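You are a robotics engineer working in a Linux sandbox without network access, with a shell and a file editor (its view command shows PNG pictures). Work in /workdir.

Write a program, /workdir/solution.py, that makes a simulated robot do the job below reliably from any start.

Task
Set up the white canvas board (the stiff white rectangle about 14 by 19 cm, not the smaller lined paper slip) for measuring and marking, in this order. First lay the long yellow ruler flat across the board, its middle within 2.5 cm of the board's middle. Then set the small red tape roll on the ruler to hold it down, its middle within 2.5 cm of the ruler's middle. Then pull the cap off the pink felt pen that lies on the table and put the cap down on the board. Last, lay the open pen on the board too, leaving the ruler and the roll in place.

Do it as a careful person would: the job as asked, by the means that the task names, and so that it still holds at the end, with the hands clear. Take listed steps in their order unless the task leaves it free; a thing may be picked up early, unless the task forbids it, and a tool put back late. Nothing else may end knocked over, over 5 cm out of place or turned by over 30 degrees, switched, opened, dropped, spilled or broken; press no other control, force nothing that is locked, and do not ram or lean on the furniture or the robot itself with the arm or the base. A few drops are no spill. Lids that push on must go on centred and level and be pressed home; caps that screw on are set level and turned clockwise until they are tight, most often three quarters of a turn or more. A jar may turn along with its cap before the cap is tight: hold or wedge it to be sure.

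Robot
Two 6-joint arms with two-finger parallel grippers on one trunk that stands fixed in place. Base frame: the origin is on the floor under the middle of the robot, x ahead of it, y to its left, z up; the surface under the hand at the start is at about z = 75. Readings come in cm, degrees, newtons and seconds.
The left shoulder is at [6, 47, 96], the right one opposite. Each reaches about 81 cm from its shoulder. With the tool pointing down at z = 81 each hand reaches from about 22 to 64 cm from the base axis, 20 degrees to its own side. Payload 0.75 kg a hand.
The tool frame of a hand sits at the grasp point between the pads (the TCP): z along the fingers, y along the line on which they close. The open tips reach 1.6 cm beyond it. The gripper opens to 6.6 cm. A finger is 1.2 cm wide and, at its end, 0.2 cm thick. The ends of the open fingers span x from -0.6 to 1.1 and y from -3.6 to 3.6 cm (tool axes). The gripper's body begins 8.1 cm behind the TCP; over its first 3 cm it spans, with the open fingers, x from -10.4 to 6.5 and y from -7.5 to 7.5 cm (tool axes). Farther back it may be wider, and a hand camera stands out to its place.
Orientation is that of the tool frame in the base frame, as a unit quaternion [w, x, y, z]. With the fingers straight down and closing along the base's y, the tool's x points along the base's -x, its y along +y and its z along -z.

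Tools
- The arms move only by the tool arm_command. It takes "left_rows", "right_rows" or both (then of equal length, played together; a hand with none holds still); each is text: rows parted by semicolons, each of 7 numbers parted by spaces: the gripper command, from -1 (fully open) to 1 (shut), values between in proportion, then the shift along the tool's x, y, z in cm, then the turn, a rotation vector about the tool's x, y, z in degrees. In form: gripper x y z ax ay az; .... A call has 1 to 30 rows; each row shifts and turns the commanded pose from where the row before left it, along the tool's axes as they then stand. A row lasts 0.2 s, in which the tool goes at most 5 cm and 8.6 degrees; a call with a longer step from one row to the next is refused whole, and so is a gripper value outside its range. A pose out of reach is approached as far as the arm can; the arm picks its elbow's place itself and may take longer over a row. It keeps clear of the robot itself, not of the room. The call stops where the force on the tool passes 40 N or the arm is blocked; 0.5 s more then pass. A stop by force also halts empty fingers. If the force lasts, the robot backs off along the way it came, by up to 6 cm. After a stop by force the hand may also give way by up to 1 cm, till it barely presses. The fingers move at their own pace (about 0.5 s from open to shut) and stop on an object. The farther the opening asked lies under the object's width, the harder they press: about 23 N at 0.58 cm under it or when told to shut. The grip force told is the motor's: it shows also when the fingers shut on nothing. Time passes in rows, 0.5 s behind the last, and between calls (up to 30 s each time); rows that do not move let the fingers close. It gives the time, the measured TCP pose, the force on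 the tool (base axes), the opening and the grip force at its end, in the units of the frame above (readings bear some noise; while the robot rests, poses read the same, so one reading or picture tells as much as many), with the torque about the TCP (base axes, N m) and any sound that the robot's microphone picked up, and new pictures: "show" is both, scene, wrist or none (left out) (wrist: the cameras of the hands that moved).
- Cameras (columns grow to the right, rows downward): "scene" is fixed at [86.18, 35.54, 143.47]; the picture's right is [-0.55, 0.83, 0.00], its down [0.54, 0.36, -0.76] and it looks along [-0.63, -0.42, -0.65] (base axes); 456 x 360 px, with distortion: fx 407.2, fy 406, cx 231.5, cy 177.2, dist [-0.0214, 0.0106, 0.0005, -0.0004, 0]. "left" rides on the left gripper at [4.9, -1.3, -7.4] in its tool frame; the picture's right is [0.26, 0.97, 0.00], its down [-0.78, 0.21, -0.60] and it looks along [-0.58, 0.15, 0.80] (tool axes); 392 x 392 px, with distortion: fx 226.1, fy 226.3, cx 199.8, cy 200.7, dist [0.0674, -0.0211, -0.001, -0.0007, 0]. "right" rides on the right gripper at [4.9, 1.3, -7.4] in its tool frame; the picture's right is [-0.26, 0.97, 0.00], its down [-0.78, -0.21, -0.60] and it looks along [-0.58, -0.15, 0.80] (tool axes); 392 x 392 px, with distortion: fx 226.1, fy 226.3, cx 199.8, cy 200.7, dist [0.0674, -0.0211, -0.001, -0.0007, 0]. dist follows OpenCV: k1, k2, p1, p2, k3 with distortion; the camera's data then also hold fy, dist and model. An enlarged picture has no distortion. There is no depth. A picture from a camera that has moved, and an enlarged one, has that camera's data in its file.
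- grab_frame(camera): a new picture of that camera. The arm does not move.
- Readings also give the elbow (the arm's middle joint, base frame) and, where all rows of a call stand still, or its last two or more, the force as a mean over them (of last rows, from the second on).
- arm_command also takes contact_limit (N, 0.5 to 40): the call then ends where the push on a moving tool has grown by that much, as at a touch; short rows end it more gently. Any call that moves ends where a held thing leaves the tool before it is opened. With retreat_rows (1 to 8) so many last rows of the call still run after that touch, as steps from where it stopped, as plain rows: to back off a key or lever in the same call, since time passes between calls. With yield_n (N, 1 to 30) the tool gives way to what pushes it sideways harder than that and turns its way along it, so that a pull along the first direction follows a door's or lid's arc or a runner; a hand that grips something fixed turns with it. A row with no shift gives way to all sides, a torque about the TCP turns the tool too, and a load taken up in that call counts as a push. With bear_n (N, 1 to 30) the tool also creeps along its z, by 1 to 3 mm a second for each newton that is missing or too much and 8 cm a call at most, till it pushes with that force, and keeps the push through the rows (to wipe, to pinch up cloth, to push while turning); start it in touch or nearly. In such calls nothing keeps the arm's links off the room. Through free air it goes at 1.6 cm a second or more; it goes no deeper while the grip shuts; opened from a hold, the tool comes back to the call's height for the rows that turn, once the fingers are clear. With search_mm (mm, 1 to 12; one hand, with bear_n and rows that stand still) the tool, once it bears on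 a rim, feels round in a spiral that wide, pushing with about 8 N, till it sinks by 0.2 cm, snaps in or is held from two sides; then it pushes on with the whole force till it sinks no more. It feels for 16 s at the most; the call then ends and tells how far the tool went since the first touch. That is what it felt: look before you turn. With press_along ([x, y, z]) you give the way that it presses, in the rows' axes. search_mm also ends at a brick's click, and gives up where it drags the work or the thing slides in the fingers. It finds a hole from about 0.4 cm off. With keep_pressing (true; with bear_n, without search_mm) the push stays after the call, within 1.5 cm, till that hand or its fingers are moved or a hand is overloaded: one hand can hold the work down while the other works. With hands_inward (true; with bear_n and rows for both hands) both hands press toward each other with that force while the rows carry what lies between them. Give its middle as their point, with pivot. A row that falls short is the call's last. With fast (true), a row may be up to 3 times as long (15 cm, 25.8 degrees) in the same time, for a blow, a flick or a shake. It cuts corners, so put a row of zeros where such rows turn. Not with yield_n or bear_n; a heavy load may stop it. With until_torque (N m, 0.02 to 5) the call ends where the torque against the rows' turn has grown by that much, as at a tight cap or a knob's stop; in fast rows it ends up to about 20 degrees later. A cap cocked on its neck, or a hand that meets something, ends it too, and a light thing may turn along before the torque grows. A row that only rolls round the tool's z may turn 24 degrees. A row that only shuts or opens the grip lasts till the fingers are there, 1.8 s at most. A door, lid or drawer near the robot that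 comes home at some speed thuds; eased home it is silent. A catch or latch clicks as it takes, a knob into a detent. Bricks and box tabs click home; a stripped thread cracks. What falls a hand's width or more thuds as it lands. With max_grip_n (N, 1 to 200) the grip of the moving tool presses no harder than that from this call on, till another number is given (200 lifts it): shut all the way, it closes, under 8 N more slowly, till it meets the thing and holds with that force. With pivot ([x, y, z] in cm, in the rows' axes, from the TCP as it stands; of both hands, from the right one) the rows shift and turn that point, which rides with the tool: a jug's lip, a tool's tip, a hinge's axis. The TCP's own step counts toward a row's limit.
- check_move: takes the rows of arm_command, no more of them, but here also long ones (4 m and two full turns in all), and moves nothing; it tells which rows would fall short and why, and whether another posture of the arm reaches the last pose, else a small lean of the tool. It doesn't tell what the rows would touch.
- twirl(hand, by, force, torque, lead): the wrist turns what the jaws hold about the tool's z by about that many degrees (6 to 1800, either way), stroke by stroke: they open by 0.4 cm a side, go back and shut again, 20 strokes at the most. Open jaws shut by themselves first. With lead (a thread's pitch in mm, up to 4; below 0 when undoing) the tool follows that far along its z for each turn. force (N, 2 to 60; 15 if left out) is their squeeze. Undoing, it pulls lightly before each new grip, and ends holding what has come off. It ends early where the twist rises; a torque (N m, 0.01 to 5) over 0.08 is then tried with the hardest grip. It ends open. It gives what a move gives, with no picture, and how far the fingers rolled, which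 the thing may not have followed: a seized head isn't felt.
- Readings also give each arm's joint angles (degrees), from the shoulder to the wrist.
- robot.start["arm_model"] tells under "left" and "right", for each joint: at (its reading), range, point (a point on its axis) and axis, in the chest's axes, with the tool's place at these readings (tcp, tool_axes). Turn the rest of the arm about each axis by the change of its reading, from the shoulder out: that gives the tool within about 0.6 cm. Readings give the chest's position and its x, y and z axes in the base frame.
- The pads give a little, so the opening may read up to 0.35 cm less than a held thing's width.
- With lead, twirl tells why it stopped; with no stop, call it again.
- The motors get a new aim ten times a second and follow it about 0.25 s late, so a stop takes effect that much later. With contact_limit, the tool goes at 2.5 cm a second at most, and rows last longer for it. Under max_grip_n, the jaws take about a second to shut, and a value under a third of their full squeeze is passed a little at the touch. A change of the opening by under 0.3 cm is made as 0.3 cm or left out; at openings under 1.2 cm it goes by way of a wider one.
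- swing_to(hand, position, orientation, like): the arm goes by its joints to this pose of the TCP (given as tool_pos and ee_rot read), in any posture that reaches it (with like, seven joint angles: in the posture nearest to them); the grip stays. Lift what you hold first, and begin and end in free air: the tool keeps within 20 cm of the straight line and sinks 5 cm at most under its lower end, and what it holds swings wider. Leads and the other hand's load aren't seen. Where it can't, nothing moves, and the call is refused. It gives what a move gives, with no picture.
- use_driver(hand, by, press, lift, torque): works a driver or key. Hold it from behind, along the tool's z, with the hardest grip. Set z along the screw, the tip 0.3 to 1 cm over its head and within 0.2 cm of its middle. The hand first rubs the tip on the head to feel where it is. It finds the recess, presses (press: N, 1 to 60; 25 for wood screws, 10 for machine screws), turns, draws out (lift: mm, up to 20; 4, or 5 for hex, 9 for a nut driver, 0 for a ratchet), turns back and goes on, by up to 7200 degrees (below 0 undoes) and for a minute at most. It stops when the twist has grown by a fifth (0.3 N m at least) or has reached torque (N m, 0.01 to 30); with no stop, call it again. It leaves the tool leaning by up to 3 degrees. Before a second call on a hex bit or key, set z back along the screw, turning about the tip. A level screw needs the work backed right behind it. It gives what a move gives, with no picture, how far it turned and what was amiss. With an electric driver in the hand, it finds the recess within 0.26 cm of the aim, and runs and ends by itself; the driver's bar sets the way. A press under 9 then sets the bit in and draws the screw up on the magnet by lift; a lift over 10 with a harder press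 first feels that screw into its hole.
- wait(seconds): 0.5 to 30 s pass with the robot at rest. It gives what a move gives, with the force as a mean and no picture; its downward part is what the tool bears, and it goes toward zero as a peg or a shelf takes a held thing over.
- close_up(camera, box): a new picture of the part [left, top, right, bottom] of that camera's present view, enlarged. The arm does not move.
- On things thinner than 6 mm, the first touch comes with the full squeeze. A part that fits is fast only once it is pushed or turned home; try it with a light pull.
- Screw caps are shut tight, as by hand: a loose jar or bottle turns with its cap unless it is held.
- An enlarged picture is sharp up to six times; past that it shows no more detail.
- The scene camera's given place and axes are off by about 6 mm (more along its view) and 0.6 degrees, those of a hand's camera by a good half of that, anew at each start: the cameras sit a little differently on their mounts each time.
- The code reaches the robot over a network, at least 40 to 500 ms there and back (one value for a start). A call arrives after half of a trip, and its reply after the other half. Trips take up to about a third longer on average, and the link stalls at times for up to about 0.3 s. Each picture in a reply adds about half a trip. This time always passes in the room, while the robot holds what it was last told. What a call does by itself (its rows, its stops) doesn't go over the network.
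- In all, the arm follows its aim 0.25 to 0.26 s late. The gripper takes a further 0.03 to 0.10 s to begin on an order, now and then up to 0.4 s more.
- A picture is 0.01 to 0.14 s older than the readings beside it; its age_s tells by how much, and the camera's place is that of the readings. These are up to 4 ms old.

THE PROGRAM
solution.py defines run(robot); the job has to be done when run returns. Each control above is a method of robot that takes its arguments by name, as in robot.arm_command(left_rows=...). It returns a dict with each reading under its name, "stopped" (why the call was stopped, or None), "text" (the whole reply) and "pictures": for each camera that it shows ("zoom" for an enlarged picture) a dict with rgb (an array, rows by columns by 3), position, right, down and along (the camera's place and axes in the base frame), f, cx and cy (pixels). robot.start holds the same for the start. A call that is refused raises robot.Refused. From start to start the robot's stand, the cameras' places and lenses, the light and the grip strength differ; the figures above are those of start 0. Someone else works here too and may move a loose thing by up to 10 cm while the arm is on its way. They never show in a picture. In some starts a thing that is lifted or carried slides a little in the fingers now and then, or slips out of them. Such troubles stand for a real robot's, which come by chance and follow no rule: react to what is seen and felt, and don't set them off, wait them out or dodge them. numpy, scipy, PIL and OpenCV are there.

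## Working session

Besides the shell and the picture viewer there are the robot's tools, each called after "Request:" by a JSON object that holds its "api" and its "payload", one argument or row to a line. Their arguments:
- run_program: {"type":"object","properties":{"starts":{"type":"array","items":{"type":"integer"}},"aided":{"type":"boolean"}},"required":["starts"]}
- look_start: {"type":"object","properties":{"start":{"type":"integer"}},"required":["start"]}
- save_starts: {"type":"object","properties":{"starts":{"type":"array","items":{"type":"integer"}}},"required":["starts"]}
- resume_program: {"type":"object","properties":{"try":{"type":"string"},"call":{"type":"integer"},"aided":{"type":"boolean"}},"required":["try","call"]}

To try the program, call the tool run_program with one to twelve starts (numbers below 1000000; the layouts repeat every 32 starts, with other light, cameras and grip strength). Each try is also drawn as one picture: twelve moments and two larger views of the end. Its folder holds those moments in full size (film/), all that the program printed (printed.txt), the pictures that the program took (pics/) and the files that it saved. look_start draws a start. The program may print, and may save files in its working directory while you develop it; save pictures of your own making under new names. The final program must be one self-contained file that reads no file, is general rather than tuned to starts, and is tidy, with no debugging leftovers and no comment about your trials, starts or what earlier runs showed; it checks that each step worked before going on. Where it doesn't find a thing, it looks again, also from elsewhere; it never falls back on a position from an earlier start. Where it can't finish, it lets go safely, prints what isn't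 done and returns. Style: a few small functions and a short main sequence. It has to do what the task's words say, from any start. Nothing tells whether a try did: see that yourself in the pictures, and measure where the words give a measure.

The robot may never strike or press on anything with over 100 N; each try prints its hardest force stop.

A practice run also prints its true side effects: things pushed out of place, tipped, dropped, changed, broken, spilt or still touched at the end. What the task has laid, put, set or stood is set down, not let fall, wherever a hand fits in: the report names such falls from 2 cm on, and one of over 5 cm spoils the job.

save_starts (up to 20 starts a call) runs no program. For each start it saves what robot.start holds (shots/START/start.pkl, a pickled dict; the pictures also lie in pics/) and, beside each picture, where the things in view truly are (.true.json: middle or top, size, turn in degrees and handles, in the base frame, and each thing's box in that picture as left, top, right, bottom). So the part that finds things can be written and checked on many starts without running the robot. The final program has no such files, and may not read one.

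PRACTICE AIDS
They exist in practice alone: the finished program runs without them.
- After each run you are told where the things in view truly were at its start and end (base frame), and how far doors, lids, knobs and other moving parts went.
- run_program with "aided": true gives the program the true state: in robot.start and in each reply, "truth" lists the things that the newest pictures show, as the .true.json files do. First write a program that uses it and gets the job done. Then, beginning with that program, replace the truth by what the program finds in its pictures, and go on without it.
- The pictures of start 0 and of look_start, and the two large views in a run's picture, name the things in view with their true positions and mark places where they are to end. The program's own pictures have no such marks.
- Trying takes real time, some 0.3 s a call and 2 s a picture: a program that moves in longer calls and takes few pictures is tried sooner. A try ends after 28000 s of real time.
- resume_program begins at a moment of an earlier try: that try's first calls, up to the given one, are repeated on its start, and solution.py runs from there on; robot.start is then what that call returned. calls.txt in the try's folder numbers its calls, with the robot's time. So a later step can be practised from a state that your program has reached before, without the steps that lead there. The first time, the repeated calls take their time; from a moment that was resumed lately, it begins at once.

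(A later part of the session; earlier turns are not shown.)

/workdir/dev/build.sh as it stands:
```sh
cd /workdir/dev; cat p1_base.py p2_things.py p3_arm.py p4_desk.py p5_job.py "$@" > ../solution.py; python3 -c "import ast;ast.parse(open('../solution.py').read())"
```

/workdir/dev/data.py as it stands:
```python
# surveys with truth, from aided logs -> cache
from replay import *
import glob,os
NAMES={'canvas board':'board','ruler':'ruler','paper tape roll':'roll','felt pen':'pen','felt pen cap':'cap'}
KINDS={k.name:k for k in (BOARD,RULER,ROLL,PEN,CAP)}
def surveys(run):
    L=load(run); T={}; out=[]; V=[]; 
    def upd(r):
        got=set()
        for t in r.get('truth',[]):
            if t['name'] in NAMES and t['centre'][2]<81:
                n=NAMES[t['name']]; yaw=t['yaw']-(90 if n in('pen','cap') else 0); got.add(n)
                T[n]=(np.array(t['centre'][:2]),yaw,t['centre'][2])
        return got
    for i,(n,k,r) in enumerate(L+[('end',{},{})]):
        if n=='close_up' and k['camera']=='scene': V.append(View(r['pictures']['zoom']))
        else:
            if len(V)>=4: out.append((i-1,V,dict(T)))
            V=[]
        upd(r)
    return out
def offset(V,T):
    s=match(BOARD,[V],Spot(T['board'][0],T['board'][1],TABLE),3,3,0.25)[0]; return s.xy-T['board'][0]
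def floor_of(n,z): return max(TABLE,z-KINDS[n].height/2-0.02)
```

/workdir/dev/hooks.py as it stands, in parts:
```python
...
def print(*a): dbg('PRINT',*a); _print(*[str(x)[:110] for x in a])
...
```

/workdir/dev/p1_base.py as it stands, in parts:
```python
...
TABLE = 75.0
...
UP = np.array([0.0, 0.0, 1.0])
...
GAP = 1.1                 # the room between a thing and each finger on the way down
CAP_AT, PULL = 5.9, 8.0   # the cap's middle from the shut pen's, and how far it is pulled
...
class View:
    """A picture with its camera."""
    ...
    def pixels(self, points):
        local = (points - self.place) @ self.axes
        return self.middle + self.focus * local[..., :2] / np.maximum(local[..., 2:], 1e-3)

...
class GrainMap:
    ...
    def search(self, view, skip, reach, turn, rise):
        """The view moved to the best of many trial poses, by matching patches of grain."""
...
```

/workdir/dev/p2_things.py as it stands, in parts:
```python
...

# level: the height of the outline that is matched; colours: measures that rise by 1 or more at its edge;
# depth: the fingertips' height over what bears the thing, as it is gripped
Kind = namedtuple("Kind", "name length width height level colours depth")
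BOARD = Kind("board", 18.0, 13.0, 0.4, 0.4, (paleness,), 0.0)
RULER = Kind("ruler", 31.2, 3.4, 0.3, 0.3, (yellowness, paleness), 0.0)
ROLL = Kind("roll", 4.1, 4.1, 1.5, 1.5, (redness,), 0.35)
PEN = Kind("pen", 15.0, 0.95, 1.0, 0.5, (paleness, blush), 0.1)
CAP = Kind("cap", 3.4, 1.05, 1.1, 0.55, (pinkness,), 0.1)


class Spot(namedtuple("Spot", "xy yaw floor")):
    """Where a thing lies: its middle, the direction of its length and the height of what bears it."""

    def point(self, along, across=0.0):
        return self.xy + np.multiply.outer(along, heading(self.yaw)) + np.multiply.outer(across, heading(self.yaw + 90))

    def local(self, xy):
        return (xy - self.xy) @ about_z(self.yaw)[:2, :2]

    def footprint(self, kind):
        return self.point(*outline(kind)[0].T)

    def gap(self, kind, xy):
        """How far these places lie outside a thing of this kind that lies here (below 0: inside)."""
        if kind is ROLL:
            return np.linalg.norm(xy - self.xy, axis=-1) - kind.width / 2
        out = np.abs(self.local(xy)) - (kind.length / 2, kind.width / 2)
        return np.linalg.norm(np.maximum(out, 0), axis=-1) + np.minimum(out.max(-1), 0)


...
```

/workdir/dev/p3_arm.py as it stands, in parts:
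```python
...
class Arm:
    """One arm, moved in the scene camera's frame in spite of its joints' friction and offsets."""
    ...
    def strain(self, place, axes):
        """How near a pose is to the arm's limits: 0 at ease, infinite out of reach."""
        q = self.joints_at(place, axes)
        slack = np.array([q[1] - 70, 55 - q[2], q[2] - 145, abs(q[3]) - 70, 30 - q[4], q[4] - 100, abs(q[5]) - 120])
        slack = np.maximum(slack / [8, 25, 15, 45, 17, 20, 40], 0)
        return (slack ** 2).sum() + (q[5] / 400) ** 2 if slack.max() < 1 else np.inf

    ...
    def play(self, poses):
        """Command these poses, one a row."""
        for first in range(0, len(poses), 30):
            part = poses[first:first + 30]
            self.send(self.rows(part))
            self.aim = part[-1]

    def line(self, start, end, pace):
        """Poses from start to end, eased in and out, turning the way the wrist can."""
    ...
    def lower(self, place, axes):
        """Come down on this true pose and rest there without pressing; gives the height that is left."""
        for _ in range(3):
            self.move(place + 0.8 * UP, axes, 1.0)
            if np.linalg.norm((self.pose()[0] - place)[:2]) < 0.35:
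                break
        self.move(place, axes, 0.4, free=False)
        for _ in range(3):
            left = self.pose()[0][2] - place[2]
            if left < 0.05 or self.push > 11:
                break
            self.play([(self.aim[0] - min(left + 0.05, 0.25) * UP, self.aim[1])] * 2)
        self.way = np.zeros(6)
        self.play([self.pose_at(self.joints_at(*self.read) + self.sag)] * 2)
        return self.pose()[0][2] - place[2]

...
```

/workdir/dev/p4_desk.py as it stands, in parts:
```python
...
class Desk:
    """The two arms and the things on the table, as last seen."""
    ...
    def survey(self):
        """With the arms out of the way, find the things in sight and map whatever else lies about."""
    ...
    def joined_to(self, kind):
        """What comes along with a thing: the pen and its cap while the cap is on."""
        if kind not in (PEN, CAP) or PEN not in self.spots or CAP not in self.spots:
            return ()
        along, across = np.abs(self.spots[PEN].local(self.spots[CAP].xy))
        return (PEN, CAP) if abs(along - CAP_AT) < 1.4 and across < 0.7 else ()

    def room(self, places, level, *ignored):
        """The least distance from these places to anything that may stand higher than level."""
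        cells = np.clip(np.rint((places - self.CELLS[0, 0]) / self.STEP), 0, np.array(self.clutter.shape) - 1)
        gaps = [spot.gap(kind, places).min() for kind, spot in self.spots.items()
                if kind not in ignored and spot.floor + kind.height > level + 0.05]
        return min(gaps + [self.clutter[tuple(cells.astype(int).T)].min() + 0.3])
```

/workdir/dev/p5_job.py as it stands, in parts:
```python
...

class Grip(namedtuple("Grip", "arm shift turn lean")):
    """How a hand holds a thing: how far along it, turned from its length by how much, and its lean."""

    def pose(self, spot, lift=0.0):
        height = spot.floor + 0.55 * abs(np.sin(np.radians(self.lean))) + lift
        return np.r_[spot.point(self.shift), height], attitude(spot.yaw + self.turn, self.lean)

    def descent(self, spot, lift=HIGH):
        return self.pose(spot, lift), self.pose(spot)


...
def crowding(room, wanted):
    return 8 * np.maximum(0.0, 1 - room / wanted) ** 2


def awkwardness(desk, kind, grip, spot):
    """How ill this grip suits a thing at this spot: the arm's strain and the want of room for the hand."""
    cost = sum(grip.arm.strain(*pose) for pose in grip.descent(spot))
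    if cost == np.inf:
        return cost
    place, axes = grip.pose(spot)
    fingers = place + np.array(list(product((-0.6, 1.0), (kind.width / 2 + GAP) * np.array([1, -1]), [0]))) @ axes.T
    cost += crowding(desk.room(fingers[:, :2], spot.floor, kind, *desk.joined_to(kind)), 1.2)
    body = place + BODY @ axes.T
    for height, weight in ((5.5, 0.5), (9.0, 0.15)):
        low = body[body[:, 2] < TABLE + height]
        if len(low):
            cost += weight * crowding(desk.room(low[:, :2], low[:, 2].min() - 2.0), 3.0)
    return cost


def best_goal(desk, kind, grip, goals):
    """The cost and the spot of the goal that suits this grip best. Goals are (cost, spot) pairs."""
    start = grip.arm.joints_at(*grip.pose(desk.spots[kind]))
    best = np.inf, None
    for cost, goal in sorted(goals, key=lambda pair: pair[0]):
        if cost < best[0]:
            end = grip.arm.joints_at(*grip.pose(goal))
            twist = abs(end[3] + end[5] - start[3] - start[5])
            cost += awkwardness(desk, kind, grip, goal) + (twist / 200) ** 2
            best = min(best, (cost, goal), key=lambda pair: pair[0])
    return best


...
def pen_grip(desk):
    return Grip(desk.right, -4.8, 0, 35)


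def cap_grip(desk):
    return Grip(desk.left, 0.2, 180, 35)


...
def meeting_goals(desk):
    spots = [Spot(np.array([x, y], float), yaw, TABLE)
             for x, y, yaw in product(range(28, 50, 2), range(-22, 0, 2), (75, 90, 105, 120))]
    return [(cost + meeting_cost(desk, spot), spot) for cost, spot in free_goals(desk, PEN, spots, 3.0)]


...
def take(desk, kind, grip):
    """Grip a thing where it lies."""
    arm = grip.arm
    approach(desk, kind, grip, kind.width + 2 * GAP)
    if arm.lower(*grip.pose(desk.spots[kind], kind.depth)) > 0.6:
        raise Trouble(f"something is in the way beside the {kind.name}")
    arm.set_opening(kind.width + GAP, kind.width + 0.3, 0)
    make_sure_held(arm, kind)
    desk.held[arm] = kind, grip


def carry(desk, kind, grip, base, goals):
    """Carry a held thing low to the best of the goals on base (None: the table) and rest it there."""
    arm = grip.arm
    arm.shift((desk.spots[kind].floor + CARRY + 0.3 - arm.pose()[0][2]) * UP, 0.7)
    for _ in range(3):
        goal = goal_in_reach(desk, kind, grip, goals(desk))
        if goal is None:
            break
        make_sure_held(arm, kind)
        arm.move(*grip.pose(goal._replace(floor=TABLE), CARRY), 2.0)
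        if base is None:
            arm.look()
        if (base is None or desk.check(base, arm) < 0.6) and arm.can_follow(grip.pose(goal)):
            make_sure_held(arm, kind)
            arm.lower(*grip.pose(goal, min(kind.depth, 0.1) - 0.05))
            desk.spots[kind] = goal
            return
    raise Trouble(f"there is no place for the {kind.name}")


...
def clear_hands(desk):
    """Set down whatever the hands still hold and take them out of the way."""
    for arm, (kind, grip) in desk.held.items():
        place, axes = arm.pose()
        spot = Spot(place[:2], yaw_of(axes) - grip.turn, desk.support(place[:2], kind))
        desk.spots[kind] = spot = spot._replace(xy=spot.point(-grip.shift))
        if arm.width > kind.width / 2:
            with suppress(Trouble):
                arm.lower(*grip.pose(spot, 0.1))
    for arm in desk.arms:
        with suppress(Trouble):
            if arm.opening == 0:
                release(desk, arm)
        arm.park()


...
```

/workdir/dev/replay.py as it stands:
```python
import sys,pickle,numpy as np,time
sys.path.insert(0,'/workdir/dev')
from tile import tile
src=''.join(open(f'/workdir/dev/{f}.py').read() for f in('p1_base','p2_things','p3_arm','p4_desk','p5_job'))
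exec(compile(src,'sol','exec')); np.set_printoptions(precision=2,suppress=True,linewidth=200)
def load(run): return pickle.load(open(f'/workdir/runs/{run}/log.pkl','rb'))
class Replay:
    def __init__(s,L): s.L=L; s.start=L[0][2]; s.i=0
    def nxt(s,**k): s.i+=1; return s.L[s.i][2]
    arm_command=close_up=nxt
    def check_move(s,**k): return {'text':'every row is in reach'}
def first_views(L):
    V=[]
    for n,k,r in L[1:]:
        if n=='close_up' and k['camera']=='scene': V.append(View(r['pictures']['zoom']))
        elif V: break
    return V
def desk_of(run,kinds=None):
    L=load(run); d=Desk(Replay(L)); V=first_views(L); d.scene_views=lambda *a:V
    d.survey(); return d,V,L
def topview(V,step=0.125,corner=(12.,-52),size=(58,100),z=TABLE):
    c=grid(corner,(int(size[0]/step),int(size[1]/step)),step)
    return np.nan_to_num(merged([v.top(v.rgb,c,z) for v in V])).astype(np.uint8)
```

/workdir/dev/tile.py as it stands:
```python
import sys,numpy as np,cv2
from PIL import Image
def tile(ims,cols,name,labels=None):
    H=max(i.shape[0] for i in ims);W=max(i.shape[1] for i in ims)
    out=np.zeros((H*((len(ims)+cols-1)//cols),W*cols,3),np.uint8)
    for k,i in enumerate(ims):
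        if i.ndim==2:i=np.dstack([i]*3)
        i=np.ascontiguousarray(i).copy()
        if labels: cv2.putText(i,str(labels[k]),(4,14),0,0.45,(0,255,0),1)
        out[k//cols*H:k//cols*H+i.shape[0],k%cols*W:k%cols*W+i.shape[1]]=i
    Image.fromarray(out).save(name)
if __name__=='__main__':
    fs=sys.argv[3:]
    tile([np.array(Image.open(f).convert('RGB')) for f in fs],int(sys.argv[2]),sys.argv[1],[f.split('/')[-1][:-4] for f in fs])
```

View /workdir/dev/t.png

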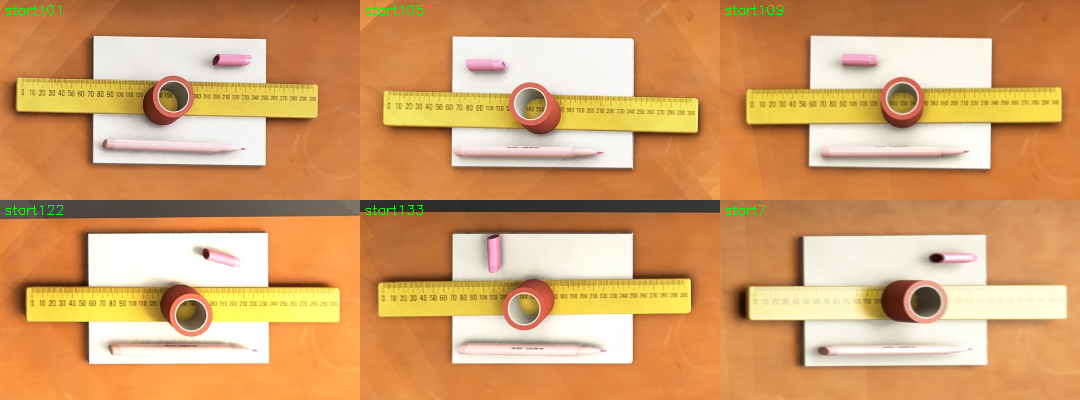

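```bash
cd /workdir/runs && sed -n '/TAKE ruler/,/#44 STEP/p' 015_start122/out.txt | grep -v check_move | head -32 | cut -c1-220; echo; sed -n '/#258 STEP/,/#313 STEP/p' 015_start122/out.txt | grep -v "see " | cut -c1-200
```

```text
TAKE ruler right [4.5, 180.0, 0.0]
#15 r move [ 24.6 -29.1  87. ] err [0.1  0.13 0.13] [-0.2 -0.4  0.4] F [3. 0. 7.] w 6.6 
#16 r move [ 24.6 -29.1  82.5] err [0.09 0.05 0.13] [ 0.2 -0.2  0.1] F [2. 3. 8.] w 6.6 
#17 r LOOK True like [0.5] chg [ 0.59  0.12 -0.05] [-0.5 -1.5 -0.3] fing [ 0.49 -0.4  -0.45]
#18   see ruler [ 24.62 -24.53] yaw -89.2 floor 75.0 edge 1.00 sight 1.71
#20 r open 5.6 w 5.6 grip 0.0 F [0. 0. 6.] at [ 25.18 -29.    82.45] ruler[24.0, -25.0, 75.1]y90t0
#21 r move [ 24.7 -29.   78. ] err [0.12 0.04 0.14] [ 0.  -0.3  0.2] F [2. 4. 7.] w 5.6 
#22 r LOOK True like [0.41, 0.42] chg [ 0.07 -0.13 -0.15] [ 0.6 -0.4  0.4] fing [ 0.49 -0.4  -0.45]
#23   see ruler [ 24.59 -24.63] yaw -89.0 floor 75.0 edge 0.98 sight 1.42
#25 r move [ 24.7 -29.1  75.8] err [-0.24 -0.16 -0.14] [-0.5  0.3 -0.1] F [-6. -6.  6.] w 5.6 
#26 r move [ 24.7 -29.1  75. ] err [-0.01  0.07 -0.05] [-0.1  0.  -0. ] F [-8. -6.  6.] w 5.6 
#27 r LOWERED [ 0.02  0.09 -0.05] Fz [5.8, 6.4, 1.4]
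#28 r open 0.0 w 0.0 grip 19.9 F [2. 2. 2.] at [ 24.81 -28.92  75.08] ruler[23.3, -25.0, 75.1]y91t0
PRINT the right hand stopped in row 3 (right hand): the force on the tool passed its limit at 40 N (the readings are from after the stop); the commanded pose is now the measured one
#29 r open 1.6 w 1.6 grip 0.1 F [0. 1. 2.] at [ 24.8  -28.93  75.07] ruler[23.3, -25.0, 75.1]y91t0
#30 r move [ 24.8 -28.9  76.6] err [-0.25 -0.27 -0.28] [-0.7  0.7 -0.1] F [ -3.  -1. -12.] w 1.6 
#31 r move [ 24.6 -29.2  82.3] err [-0.17 -0.25 -0.38] [-0.4  0.4  0.1] F [ -2.   0. -11.] w 1.6 
#32 r move [ 24.4 -29.4  87. ] err [-0.04 -0.07  0.04] [-0.3  0.1 -0.1] F [ -1.  -1. -11.] w 1.6 
#33 r move [ 33.  -46.1 114. ] err [-0.06 -0.14 -0.12] [0.1 0.4 0.1] F [-12.   1. -13.] w 1.6 
#34 r open 6.6 w 6.56 grip 0.0 F [ 1. -0. -1.] at [ 32.95 -46.2  113.9 ] 
#40   see board [30.2   6.59] yaw -89.5 floor 75.0 edge 1.00 sight 1.00
#41   see ruler [ 23.86 -24.6 ] yaw -88.8 floor 75.0 edge 1.00 sight 0.89
#42   see roll [29.97 25.6 ] yaw 0.0 floor 75.0 edge 0.99 sight 1.00
#43   see cap [ 49.31 -24.43] yaw 2.8 floor 75.0 edge 0.95 sight 1.00
#44   see pen [ 43.28 -24.35] yaw 0.9 floor 75.0 edge 1.00 sight 1.00
#44 STEP lay the ruler across the board t 59 | ruler[23.3, -25.0, 75.1]y91t0 canvas board[30.0, 6.0, 75.2]y90t0 paper tape roll[30.0, 25.0, 75.7]y90t0 felt pen[42.3, -25.0, 75.5]y90t90
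TAKE ruler right [0.0, 90.0, -20.0]
#67 r move [ 23.9 -24.6  87.2] err [-0.14  0.16  0.02] [-0.3 -0.2  0. ] F [-6. -6.  3.] w 6.56 
#68 r move [ 23.9 -24.6  82.7] err [0.05 0.07 0.08] [ 0.1 -0.1  0.3] F [3. 3. 6.] w 6.56 
#69 r LOOK True like [0.54] chg [0.12 0.15 0.  ] [-1.  -0.4 -0.1] fing [ 0.49 -0.39 -0.46]
#70   see ruler [ 23.87 -24.61] yaw -88.7 floor 75.0 edge 1.00 sight 1.21
#72 r open 4.0 w 3.96 grip 0.0 F [1. 0. 5.] at [ 23.98 -24.46  82.71] ruler[23.3, -25.0, 75.1]y91t0

#258 STEP pull the cap off t 337 | ruler[30.3, 6.2, 75.5]y89t0 canvas board[30.0, 6.0, 75.2]y90t0 paper tape roll[30.4, 6.1, 76.4]y57t0 felt pen[43.9, -11.1, 75.5]y-166t90
TAKE pen right [-4.8, 0.0, 35.0]
#260 r move [ 45.5 -14.8  87.3] err [-0.13  0.21 -0.  ] [-0.3  0.3  0.2] F [-17.  -8.  -0.] w 6.55 
#261 r move [ 45.5 -14.8  82.8] err [0.05 0.12 0.07] [-0.3 -0.2  0.2] F [4. 2. 6.] w 6.55 
#262 r LOOK True like [0.57] chg [0.16 0.07 0.09] [-0.2  0.2 -0.4] fing [ 0.49 -0.39 -0.46]
#265 r open 3.2 w 3.14 grip 0.0 F [7. 2. 4.] at [ 45.66 -14.65  82.71] felt pen[43.9, -11.1, 75.5]y-166t90
#266 r move [ 45.5 -14.7  78.3] err [ 0.07  0.   -0.03] [-0.1 -0.1 -0.3] F [2. 0. 5.] w 3.14 
#267 r LOOK True like [0.68] chg [-0.04  0.   -0.06] [ 0.4 -0.  -0. ] fing [ 0.49 -0.39 -0.46]
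#270 r move [ 45.5 -14.8  76.2] err [-0.12 -0.04 -0.09] [ 0.2 -0.   0. ] F [-13.  -6.   6.] w 3.14 
#271 r move [ 45.5 -14.8  75.4] err [0.03 0.01 0.05] [ 0.1  0.1 -0. ] F [-14.  -8.   5.] w 3.14 
#273 r LOWERED [0.09 0.05 0.04] Fz [5.9, 5.3, 7.6, -0.5]
#274 r open 0.0 w 0.78 grip 24.5 F [3. 1. 0.] at [ 45.57 -14.68  75.43] felt pen[43.9, -11.1, 75.5]y-166t90 felt pen cap[42.4, -5.1, 75.5]y-166t90
TAKE cap left [0.2, 180.0, 35.0]
#276 l move [42.7 -4.2 87.3] err [-0.62 -0.25 -0.07] [ 0.7  0.3 -0.4] F [-11.  15.   1.] w 6.59 
#277 l move [42.7 -4.2 82.8] err [-0.27 -0.17  0.16] [-0.2  0.  -0.3] F [ 4. -4.  6.] w 6.59 
#278 l LOOK True like [0.57] chg [-0.26 -0.55  0.35] [-0.1  0.6  0.3] fing [ 0.61 -0.4  -0.52]
#281 l open 3.2 w 3.29 grip 0.1 F [-6.  8.  4.] at [42.18 -4.79 82.98] felt pen[43.9, -11.0, 75.5]y-166t90 felt pen cap[42.4, -5.0, 75.5]y-166t90
#282 l move [42.7 -4.1 78.3] err [-0.03 -0.02 -0.08] [0.1 0.1 0.1] F [ 3. -2.  5.] w 3.29 
#283 l LOOK True like [0.58] chg [-0.02 -0.02 -0.11] [-0.2 -0.1  0.1] fing [ 0.61 -0.4  -0.52]
#286 l move [42.6 -4.1 76.2] err [-0.03 -0.17  0.41] [-0.1 -0.3  0.2] F [-10.  10.   9.] w 3.26 
#287 l move [42.6 -4.1 75.4] err [ 0.01 -0.66  1.08] [-0.9 -0.8 -0.6] F [-13.  14.  14.] w 3.23 
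#288 l LOWERED [-0.03 -0.78  1.12] Fz [9.3, 13.6, 0.9]
PRINT something is in the way beside the cap
#289 r move [ 45.6 -14.7  76.2] err [-0.27  0.   -0.43] [-0.2  0.7  0.1] F [ 1.  2. -9.] w 0.78 felt pen[43.7, -11.1, 75.8]y-166t90 felt pen cap[42.1, -5.1, 75.8]y-166t90
#290 r move [ 45.6 -14.7  75.4] err [0.06 0.04 0.26] [ 0.1 -0.2  0.1] F [-15.  -7.   5.] w 0.78 felt pen[44.0, -11.1, 75.7]y-166t90 felt pen cap[42.4, -5.0, 75.7]y-166t90
#292 r LOWERED [0.15 0.04 0.07] Fz [-8.8, 5.2, 6.6, -2.4]
#293 l move [42.6 -4.9 87. ] err [-0.06  0.1  -0.88] [ 0.9  0.4 -0.2] F [-2.  1. -9.] w 3.29 
#295 l move [ 33.   46.1 114. ] err [ 0.25  0.23 -0.17] [-1.   0.1 -0.4] F [-11.  -1. -12.] w 3.29 
#296 l open 6.6 w 6.59 grip 0.1 F [ 1.  1. -0.] at [ 33.25  46.3  113.84] 
#297 r open 2.4 w 2.4 grip 0.1 F [ 5.  2. -2.] at [ 45.74 -14.66  75.55] felt pen[44.1, -11.1, 75.5]y-166t90 felt pen cap[42.5, -5.0, 75.5]y-166t90
#298 r move [ 45.7 -14.7  77.1] err [-0.07 -0.05 -0.08] [0.1 0.  0.2] F [10.  6. -8.] w 2.4 
#299 r move [ 45.7 -14.7  83. ] err [-0.04 -0.03  0.02] [-0.1 -0.1  0.3] F [ 1.  0. -9.] w 2.4 
#300 r move [ 45.6 -14.7  87. ] err [-0.04 -0.14 -0.16] [-0.1 -0.  -0. ] F [ -3.  -2. -10.] w 2.4 
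#302 r move [ 33.  -46.1 114. ] err [-0.2  -0.12  0.09] [ 0.7 -0.6  0.1] F [-11.   1. -13.] w 2.4 
#303 r open 6.6 w 6.6 grip 0.1 F [-0.  0. -1.] at [ 32.8  -46.19 114.1 ] 
#313 STEP pull the cap off t 428 | ruler[30.3, 6.2, 75.5]y89t0 canvas board[30.0, 6.0, 75.2]y90t0 paper tape roll[30.4, 6.1, 76.4]y57t0 felt pen[44.1, -11.1, 75.5]y-166t90
```

```bash
cd /workdir/dev && cat > t_clut.py <<'E'
from data import *
ims=[];lab=[]
for a in sys.argv[1:]:
    run,idx=a.split('#'); idx=int(idx); L=load(run); d=Desk(Replay(L))
    S=[s for s in surveys(run) if s[0]<=idx]
    for i,V,T in S[-1:]:
        V=V[:8]
        d.scene_views=lambda *a:V; d.survey()
    top=topview(V,0.25,(12.,-52),(58,100))
    top[d.edges]=top[d.edges]//2+np.array([0,0,127],np.uint8)
    G=sorted(meeting_goals(d),key=lambda g:g[0])
    print(run,d.eye.place.round(),d.left.rest,d.right.rest,[(round(float(c),2),s.xy.tolist(),s.yaw) for c,s in G[:5]])
    for c,s in G[:1]:
        p=[tuple(((s.point(a)-(12,-52))/0.25)[::-1].astype(int)) for a in(-7.5,7.5)]; cv2.line(top,p[0],p[1],(0,255,0),2)
    ims.append(cv2.resize(top,None,fx=1.5,fy=1.5)); lab.append(a[4:])
tile(ims,2,'/workdir/dev/t.png',lab)
E
python3 t_clut.py 015_start7#102 015_start101#243 015_start122#214 015_start133#145 015_start105#104 015_start109#101
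```

```text
015_start7 [ 32. -80. 132.] [ 33.    46.04 114.  ] [ 20.   -46.08 114.  ] [(1.42, [48.0, -8.0], 105), (2.33, [48.0, -10.0], 105), (2.69, [34.0, -20.0], 105), (2.84, [30.0, -22.0], 90), (2.95, [38.0, -20.0], 120)]
015_start101 [ 71. -48. 149.] [ 33.    46.08 114.  ] [ 33.   -46.04 114.  ] [(1.97, [44.0, -14.0], 105), (3.75, [44.0, -16.0], 105), (3.83, [40.0, -16.0], 90), (3.83, [40.0, -14.0], 90), (4.32, [44.0, -12.0], 105)]
015_start122 [-18. -44. 154.] [ 33.    46.06 114.  ] [ 33.   -46.06 114.  ] [(1.83, [44.0, -10.0], 105), (2.47, [40.0, -10.0], 90), (2.57, [44.0, -16.0], 105), (2.61, [36.0, -20.0], 90), (2.91, [40.0, -8.0], 90)]
015_start133 [-11.  48. 146.] [ 33.    46.05 114.  ] [ 33.   -46.07 114.  ] [(1.87, [44.0, -12.0], 105), (2.32, [36.0, -20.0], 90), (2.35, [44.0, -10.0], 105), (2.57, [40.0, -10.0], 90), (2.64, [40.0, -12.0], 90)]
015_start105 [ 81.  46. 139.] [ 33.    46.05 114.  ] [ 33.   -46.07 114.  ] [(2.51, [36.0, -20.0], 90), (2.83, [40.0, -20.0], 105), (3.16, [38.0, -20.0], 105), (3.85, [32.0, -20.0], 90), (3.96, [34.0, -20.0], 90)]
015_start109 [100.   7. 187.] [ 33.    46.05 114.  ] [ 33.   -46.07 114.  ] [(2.32, [36.0, -20.0], 105), (2.41, [32.0, -22.0], 90), (2.55, [46.0, -4.0], 90), (2.75, [46.0, -6.0], 90), (2.78, [46.0, -2.0], 90)]
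```

View /workdir/dev/t.png

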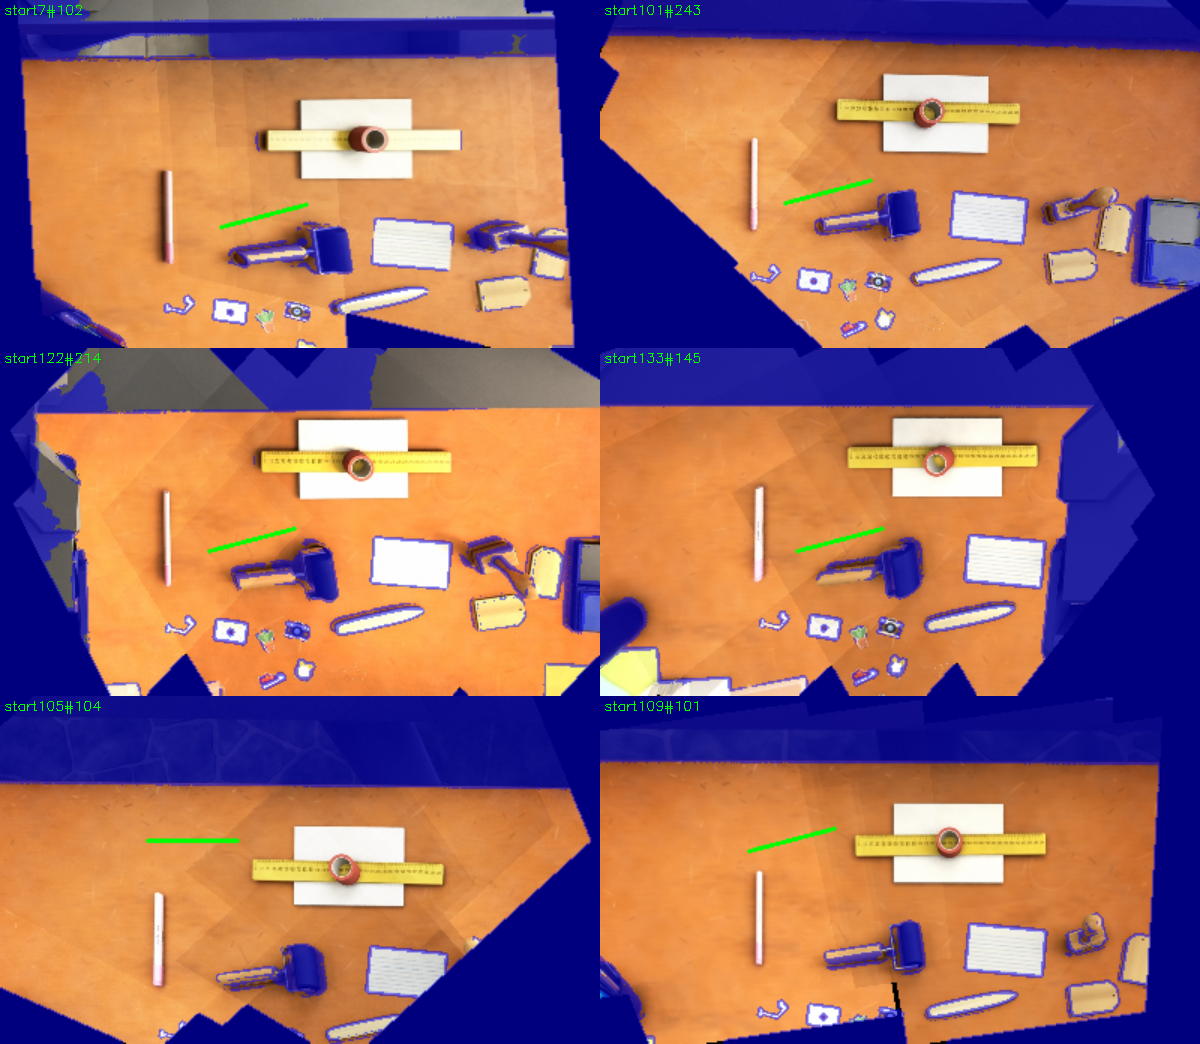

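```bash
cd /workdir/runs && python3 - <<'E'
import glob,re
for f in sorted(glob.glob('01[25]*/out.txt')):
    L=open(f).read().split('\n'); out=[]; kind=None
    for i,l in enumerate(L):
        if l.startswith('TAKE'): kind=l.split()[1]
        m=re.search(r'LOWERED \[(.*?)\] Fz \[(.*?)\]',l)
        if m:
            nx=L[i+1]; pick='open 0.0' in nx
            z=float(m.group(1).split()[2]); F=[float(x) for x in m.group(2).split(',')]
            w=re.search(r' w ([\d.]+)',nx)
            out.append(f"{kind[:3]}{'^' if pick else 'v'}{z:+.2f}/{F[-2]:.0f}"+(f"w{w.group(1)}" if pick else ''))
    print(f[:12],' '.join(out))
E
cat ../dev/t_body.py | head -40
```

```text
012_start10/ rul^-0.03/7w3.26 rulv+0.02/6 rol^-0.02/7w4.06 rolv+0.34/12 pen^-0.01/5w0.8 penv+0.05/7 pen^-0.04/6w0.8 penv+0.01/8 pen^+0.00/6w0.77 cap^-0.07/6w0.9 capv-0.07/8 capv+0.33/13 pen^-0.06/6w1.63 pen^-0.01/5w1.63 pen^-0.11/6w1.66 pen^+0.06/6w1.66 pen^-0.05/6w1.7
012_start3/o rul^+0.31/13w3.3 rulv+0.10/10 rol^+0.02/7w3.99 rolv+0.10/11 pen^+0.14/12w0.82 penv+0.24/13 pen^+0.06/9w0.82 cap^+0.22/6w0.9 capv-0.01/7 capv+0.08/9
012_start4/o rul^+0.02/8w3.3 rul^-0.14/6w3.3 rulv-0.01/5 rol^-0.05/5w4.08 rolv+0.18/11 pen^-0.03/5w0.81 penv+0.02/5 pen^-0.07/5w0.81 cap^-0.19/6w0.93 capv-0.01/7 capv+0.04/6
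012_start5/o rulv-0.07/6 rul^-0.01/6w3.28 rulv+0.15/13 rol^-0.01/7w3.92 rolv+0.59/14 pen^-0.03/5w0.78 penv+0.06/8 pen^+0.02/6w0.78 cap^-0.06/6w0.9 capv-0.01/7 capv+0.17/12
012_start7/o rul^-0.01/7w3.28 rulv+0.03/-3 rul^+0.26/11w3.28 rulv+0.21/14 rol^-0.00/5w4.07 rolv+0.22/12 pen^+0.04/8w0.79 penv+0.03/7 pen^+0.02/6w0.77 cap^-0.05/4w0.9 capv+0.32/12 capv-0.05/7 rol^+0.14/9w4.06 rolv+0.22/11 rol^-0.03/5w4.06 rolv+0.22/12 pen^+0.05/6w1.76 pen^+0.05/4w1.76 pen^+0.07/6w1.91 pen^+0.06/7w1.78 pen^+0.12/7w1.91 pen^+0.04/6w1.74 pen^+0.08/5w1.76 pen^+0.10/10w1.78 pen^+0.10/8w1.87 pen^+0.06/10w1.87 pen^+0.21/5w0.25 rol^+0.50/11w4.05 rolv+0.21/12 rol^-0.03/6w4.04 rolv+0.17/11
012_start8/o rulv+0.04/8 rul^-0.00/6w3.3 rulv+0.48/12 rol^-0.11/7w4.05 rolv-0.02/9 pen^-0.05/7w0.82 penv+0.06/7 pen^-0.06/5w0.78 cap^-0.01/6w0.9 capv+0.03/8 capv-0.05/6
015_start101 rulv-0.02/7 rul^-0.11/6w3.28 rulv+0.04/7 rol^+0.00/6w3.95 rolv+0.76/14 pen^+0.08/6w0.78 penv+0.23/12 pen^+0.04/5w0.76 cap^+0.04/6w0.9 capv-0.01/7 capv+0.06/9
015_start105 rul^-0.05/7w3.28 rulv+0.24/12 rol^-0.02/7w4.07 rolv+0.14/12 pen^+0.06/4w0.79 penv+0.08/12 pen^-0.06/7w0.79 cap^+0.03/4w0.9 capv+0.06/6 capv+0.08/7
015_start109 rul^+0.09/12w3.29 rulv+0.39/13 rol^-0.14/6w3.97 rolv+0.28/11 pen^+0.01/8w0.78 penv+0.10/12 pen^+0.03/12w0.78 cap^+0.05/5w0.9 capv-0.04/6 capv+0.16/13
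015_start122 rul^-0.05/6w0.0 rulv-0.01/6 rul^-0.01/8w3.29 rulv+0.12/11 rol^-0.08/6w3.92 rolv+0.30/13 pen^-0.02/11w0.8 penv+0.26/14 pen^+0.04/8w0.78 capv+1.12/14 capv+0.07/7 pen^-0.03/5w0.8 capv+1.02/14 capv-0.01/6 pen^+0.02/6w0.8 capv+1.25/14 capv+0.03/7 pen^-0.07/6w0.78 cap^+0.09/12w0.9 capv+0.29/15 capv+0.22/12
015_start133 rul^-0.01/9w3.28 rulv-0.12/4 rol^-0.01/6w4.0 rolv+0.49/15 pen^-0.01/5w0.79 penv+0.12/11 pen^+0.10/4w0.77 cap^+0.04/10w0.9 capv+0.05/6 capv+0.15/12
015_start7/o rul^+0.04/12w3.28 rulv+0.31/12 rol^-0.02/4w3.96 rolv+0.38/13 pen^+0.06/7w0.79 penv+0.06/9 pen^+0.13/13w0.78 capv+1.10/18 capv+0.16/12 pen^+0.06/9w0.78 capv+1.29/23 capv+0.14/12 pen^-0.05/4w0.79 penv+0.07/11 pen^+0.03/5w0.79 cap^+0.55/12w0.82 capv+0.04/14 cap^+0.04/8w0.9 capv+0.17/11 pen^+0.06/6w0.79 penv+0.04/6
from replay import *
L=load('008_start0'); ims=[]
def handpose(i,side):
    rb=Replay(L); a=Arm(rb,side,None); pl,ax,ok=L[i][2]['view']; axes=ax@a.mount[1].T; return pl-axes@a.mount[0],axes
for iw,isc,side in((43,44,'right'),(76,77,'left'),(64,65,'left'),(101,102,'right'),(32,33,'right'),(67,68,'left')):
    p,R=handpose(iw,side); v=View(L[isc][2]['pictures']['zoom']); im=np.clip(255*(v.rgb/255)**0.55,0,255).astype(np.uint8); im=cv2.copyMakeBorder(im,100,0,0,0,0); im=cv2.resize(im,None,fx=1.2,fy=1.2)
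    for (lo,hi,c) in(((-3,-7.5,-12.7),(3,7.5,-9.7),(0,255,0)),((3,-3,-12),(6.5,3,-9),(255,0,0)),((-10.4,-3,-12.7),(-3,3,-9.7),(0,200,255))):
        P=np.array(list(product(*zip(lo,hi))),float); uv=(v.pixels(p+P@R.T)+[0,100])*1.2
        for a,b in product(range(8),repeat=2):
            if a<b and (P[a]!=P[b]).sum()==1: cv2.line(im,tuple(uv[a].astype(int)),tuple(uv[b].astype(int)),c,1)
    ims.append(im)
tile(ims,3,'t.png')
```

```bash
cd /workdir/dev && cat > x4.py <<'E'
from replay import *
ims=[];lab=[]
def handpose(L,i,side):
    a=Arm(Replay(L),side,None); pl,ax,ok=L[i][2]['view']; axes=ax@a.mount[1].T; return pl-axes@a.mount[0]+axes@[0.55,-0.4,-0.5],axes
for run,side,lo,hi in(('015_start7','left',165,185),('015_start122','left',280,286),('015_start105','left',165,185),('015_start7','right',150,165),('015_start105','right',150,165),('015_start133','left',210,225)):
    L=load(run); iw=[i for i in range(lo,hi) if 'view' in L[i][2] and L[i][1]['camera']==side][-1]
    p,R=handpose(L,iw,side); v=View(L[iw+1][2]['pictures']['zoom']); im=np.clip(255*(v.rgb/255)**0.5,0,255).astype(np.uint8); im=cv2.resize(im,None,fx=1.3,fy=1.3)
    w=L[iw-1][2].get(side+'_grip_width',3.2)
    for s in(1,-1):
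      for d in (0,2,4,6,8):
        P=np.array([[x,s*(w/2+y),-d] for x,y in((-0.6-0.2*d,0),(0.6+0.2*d,0),(0.6+0.2*d,0.2+0.3*d),(-0.6-0.2*d,0.2+0.3*d))])
        cv2.polylines(im,[(v.pixels(p+P@R.T)*1.3).astype(np.int32)],True,(0,255,0),1)
    ims.append(im); lab.append(f'{run[4:]} {side} {iw}')
tile(ims,3,'t.png',lab)
E
python3 x4.py
```

```text
(no output)
```

View /workdir/dev/t.png

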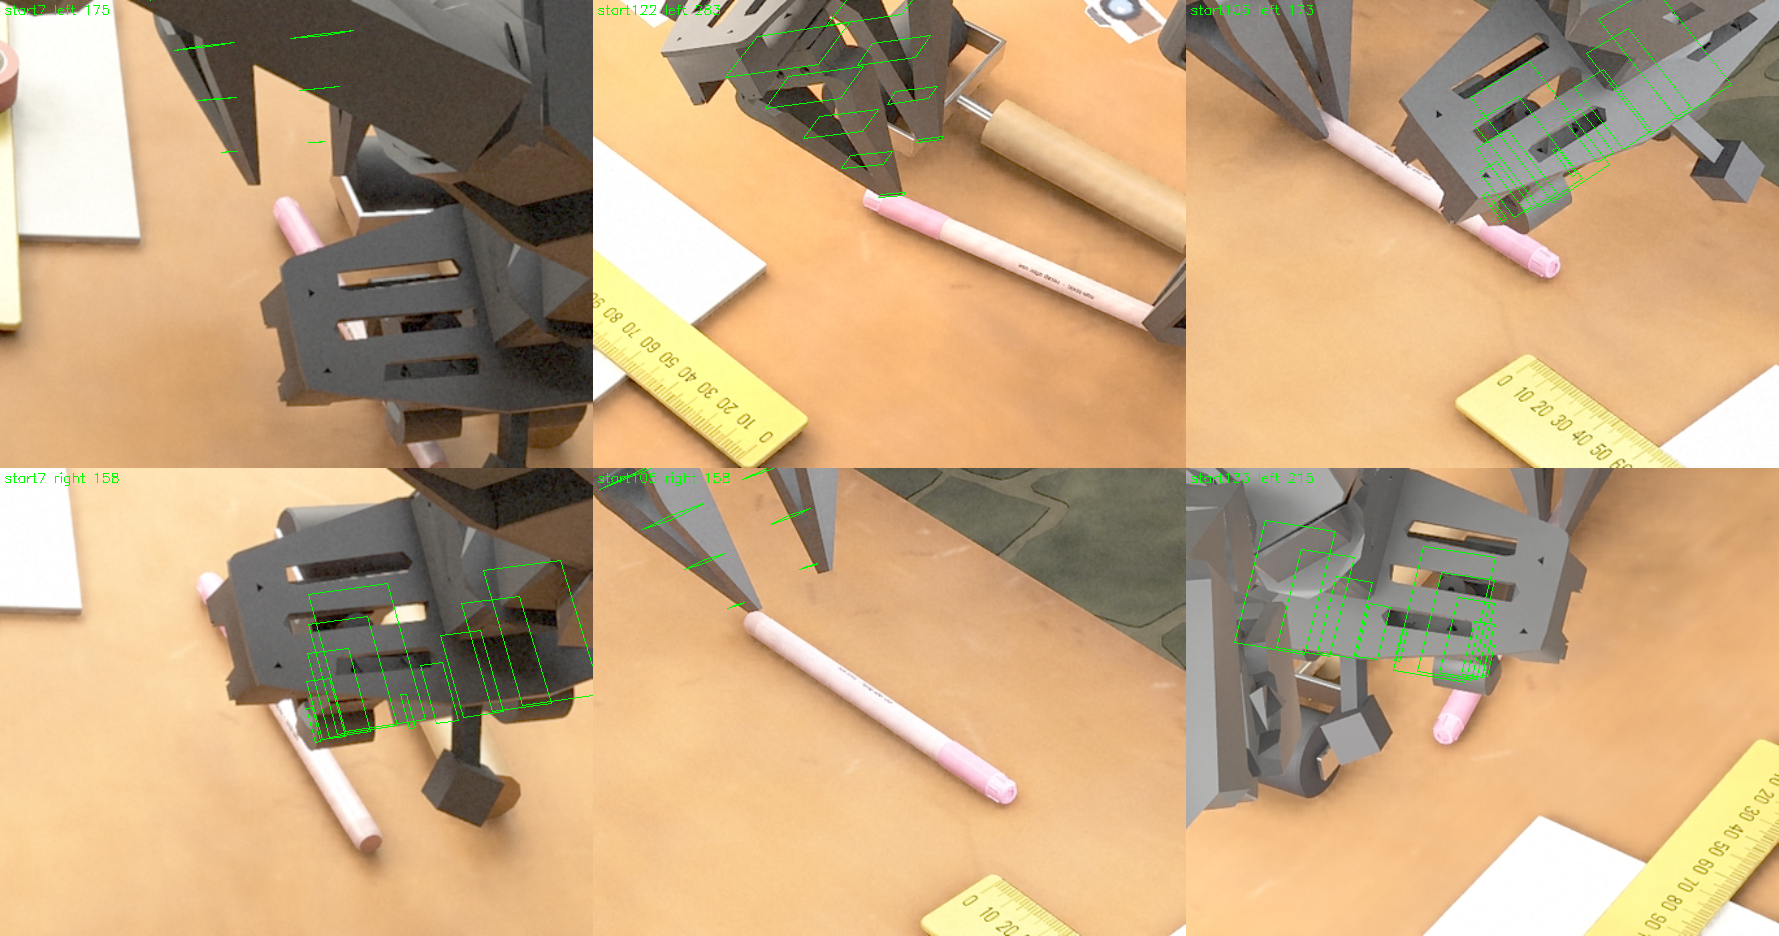

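```bash
cd /workdir/dev && python3 - <<'E'
s=open('p4_desk.py').read()
a=s.index('    def room(self')
s=s[:a]+'''    def room(self, places, levels, *ignored):
        """The least distance from these places to anything that may stand higher than their levels."""
        cells = np.clip(np.rint((places - self.CELLS[0, 0]) / self.STEP), 0, np.array(self.clutter.shape) - 1)
        gaps = [np.where(spot.floor + kind.height > levels + 0.05, spot.gap(kind, places), np.inf).min()
                for kind, spot in self.spots.items() if kind not in ignored]
        return min(gaps + [self.clutter[tuple(cells.astype(int).T)].min() + 0.3])
'''
open('p4_desk.py','w').write(s)
s=open('p5_job.py').read()
a=s.index('BODY = '); b=s.index('class Grip')
s=s[:a]+'''def hand_outline(opening):
    """Outer points of the fingertips (the first four), the fingers and the gripper's body, in tool axes."""
    half = [(0.2 + side * (0.8 + 0.25 * back), opening / 2 + 0.35 * back, -back) for back in (0, 2, 4, 7) for side in (1, -1)]
    half += [(6.5, 2.0, -9.0), (6.5, 2.0, -11.5), (3.0, 7.5, -9.7), (-3.0, 7.5, -9.7), (-6.5, 4.0, -9.7), (-10.4, 2.5, -9.7)]
    return np.array([(x, side * y, z) for x, y, z in half for side in (1, -1)])


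'''+s[b:]
a=s.index('    fingers = place + np.array(list(product((-0.6'); b=s.index('def best_goal')
s=s[:a]+'''    hand, own = place + hand_outline(kind.width + 2 * GAP) @ axes.T, (kind, *desk.joined_to(kind))
    cost += crowding(desk.room(hand[:4, :2], spot.floor, *own), 1.2)
    for height, weight in ((4.5, 1.0), (9.0, 0.15)):
        low = hand[4:][hand[4:, 2] < TABLE + height]
        cost += weight * crowding(desk.room(low[:, :2], low[:, 2] - 1.2, *own), 3.0)
    return cost


'''+s[b:]
s=s.replace("if arm.lower(*grip.pose(desk.spots[kind], kind.depth)) > 0.6:","if arm.lower(*grip.pose(desk.spots[kind])) > 0.6:")
s=s.replace("arm.lower(*grip.pose(goal, min(kind.depth, 0.1) - 0.05))","arm.lower(*grip.pose(goal))")
s=s.replace("arm.lower(*grip.pose(spot, 0.1))","arm.lower(*grip.pose(spot))")
open('p5_job.py','w').write(s)
s=open('p2_things.py').read()
a=s.index('# level:'); b=s.index('class Spot')
s=s[:a]+'''# level: the height of the outline that is matched; colours: measures that rise by 1 or more at its edge
Kind = namedtuple("Kind", "name length width height level colours")
BOARD = Kind("board", 18.0, 13.0, 0.4, 0.4, (paleness,))
RULER = Kind("ruler", 31.2, 3.4, 0.3, 0.3, (yellowness, paleness))
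ROLL = Kind("roll", 4.1, 4.1, 1.5, 1.5, (redness,))
PEN = Kind("pen", 15.0, 0.95, 1.0, 0.5, (paleness, blush))
CAP = Kind("cap", 3.4, 1.05, 1.1, 0.55, (pinkness,))


'''+s[b:]
open('p2_things.py','w').write(s)
s=open('p3_arm.py').read()
s=s.replace('''        """Come down on this true pose and rest there without pressing; gives the height that is left."""''','''        """Come down on this true pose, feel on for a touch and rest without pressing; gives the height that is left."""''')
s=s.replace('''        for _ in range(3):
            left = self.pose()[0][2] - place[2]
            if left < 0.05 or self.push > 11:
                break
            self.play([(self.aim[0] - min(left + 0.05, 0.25) * UP, self.aim[1])] * 2)
''','''        for _ in range(5):
            if self.push > 11 or self.pose()[0][2] < place[2] - 0.6:
                break
            self.play([(self.aim[0] - 0.25 * UP, self.aim[1])] * 2)
''')
open('p3_arm.py','w').write(s)
E
cat >> t_clut.py <<'E'
E
python3 - <<'E'
s=open('/workdir/dev/t_clut.py').read()
s=s.replace("    for c,s in G[:1]:","""    for c,s in G[:3]:
        print('   ',s.xy,s.yaw,'strain',[round(float(g.arm.strain(*p)),2) for g,sp in((pen_grip(d),s),(cap_grip(d),s._replace(xy=s.point(CAP_AT))),(cap_grip(d),s._replace(xy=s.point(CAP_AT+PULL)))) for p in g.descent(sp)])
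    for c,s in G[:1]:""")
open('/workdir/dev/t_clut.py','w').write(s)
E
python3 t_clut.py 015_start7#102 015_start101#243 015_start122#214 015_start133#145 015_start105#104 015_start109#101
```

```text
015_start7 [ 32. -80. 132.] [ 33.    46.04 114.  ] [ 20.   -46.08 114.  ] [(4.88, [28.0, -22.0], 90), (6.6, [28.0, -20.0], 90), (7.27, [30.0, -20.0], 90), (8.06, [32.0, -22.0], 105), (9.97, [34.0, -20.0], 120)]
    [ 28. -22.] 90 strain [0.07, 1.07, 0.14, 0.07, 0.01, 0.23]
    [ 28. -20.] 90 strain [0.07, 1.03, 0.01, 0.02, 0.02, 0.31]
    [ 30. -20.] 90 strain [0.07, 0.74, 0.05, 0.02, 0.02, 0.19]
015_start101 [ 71. -48. 149.] [ 33.    46.08 114.  ] [ 33.   -46.04 114.  ] [(13.51, [30.0, -22.0], 120), (14.96, [40.0, -4.0], 75), (15.08, [42.0, -12.0], 90), (15.24, [36.0, -16.0], 75), (15.64, [40.0, -18.0], 90)]
    [ 30. -22.] 120 strain [0.11, 0.42, 0.13, 0.06, 0.01, 0.64]
    [40. -4.] 75 strain [0.03, 0.48, 0.04, 0.06, 0.05, 0.07]
    [ 42. -12.] 90 strain [0.05, 0.08, 0.06, 0.04, 0.03, 0.05]
015_start122 [-18. -44. 154.] [ 33.    46.06 114.  ] [ 33.   -46.06 114.  ] [(5.6, [40.0, -20.0], 105), (6.19, [36.0, -20.0], 90), (6.97, [44.0, -18.0], 120), (7.23, [40.0, -16.0], 90), (7.67, [36.0, -14.0], 75)]
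    [ 40. -20.] 105 strain [0.08, 0.14, 0.69, 0.74, 0.01, 0.34]
    [ 36. -20.] 90 strain [0.07, 0.26, 0.64, 0.66, 0.02, 0.03]
    [ 44. -18.] 120 strain [0.08, 0.11, 0.54, 0.51, 0.0, 0.79]
015_start133 [-11.  48. 146.] [ 33.    46.05 114.  ] [ 33.   -46.07 114.  ] [(3.97, [40.0, -20.0], 105), (6.59, [44.0, -18.0], 120), (6.91, [40.0, -16.0], 90), (8.26, [36.0, -20.0], 90), (9.01, [38.0, -20.0], 105)]
    [ 40. -20.] 105 strain [0.08, 0.14, 0.68, 0.72, 0.01, 0.34]
    [ 44. -18.] 120 strain [0.08, 0.11, 0.54, 0.5, 0.0, 0.79]
    [ 40. -16.] 90 strain [0.06, 0.1, 0.32, 0.22, 0.02, 0.04]
015_start105 [ 81.  46. 139.] [ 33.    46.05 114.  ] [ 33.   -46.07 114.  ] [(5.69, [34.0, -22.0], 90), (7.45, [36.0, -20.0], 90), (7.58, [42.0, -20.0], 120), (8.31, [38.0, -20.0], 105), (8.4, [34.0, -20.0], 90)]
    [ 34. -22.] 90 strain [0.07, 0.42, 0.97, 1.22, 0.02, 0.03]
    [ 36. -20.] 90 strain [0.07, 0.26, 0.64, 0.65, 0.02, 0.03]
    [ 42. -20.] 120 strain [0.09, 0.15, 0.87, 1.05, 0.0, 0.65]
015_start109 [100.   7. 187.] [ 33.    46.05 114.  ] [ 33.   -46.07 114.  ] [(4.58, [34.0, -22.0], 105), (4.64, [30.0, -22.0], 90), (5.3, [36.0, -22.0], 105), (5.81, [32.0, -22.0], 90), (6.05, [38.0, -20.0], 120)]
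    [ 34. -22.] 105 strain [0.09, 0.31, 0.35, 0.25, 0.0, 0.7]
    [ 30. -22.] 90 strain [0.07, 0.78, 0.3, 0.19, 0.01, 0.13]
    [ 36. -22.] 105 strain [0.08, 0.25, 0.63, 0.63, 0.0, 0.52]
```

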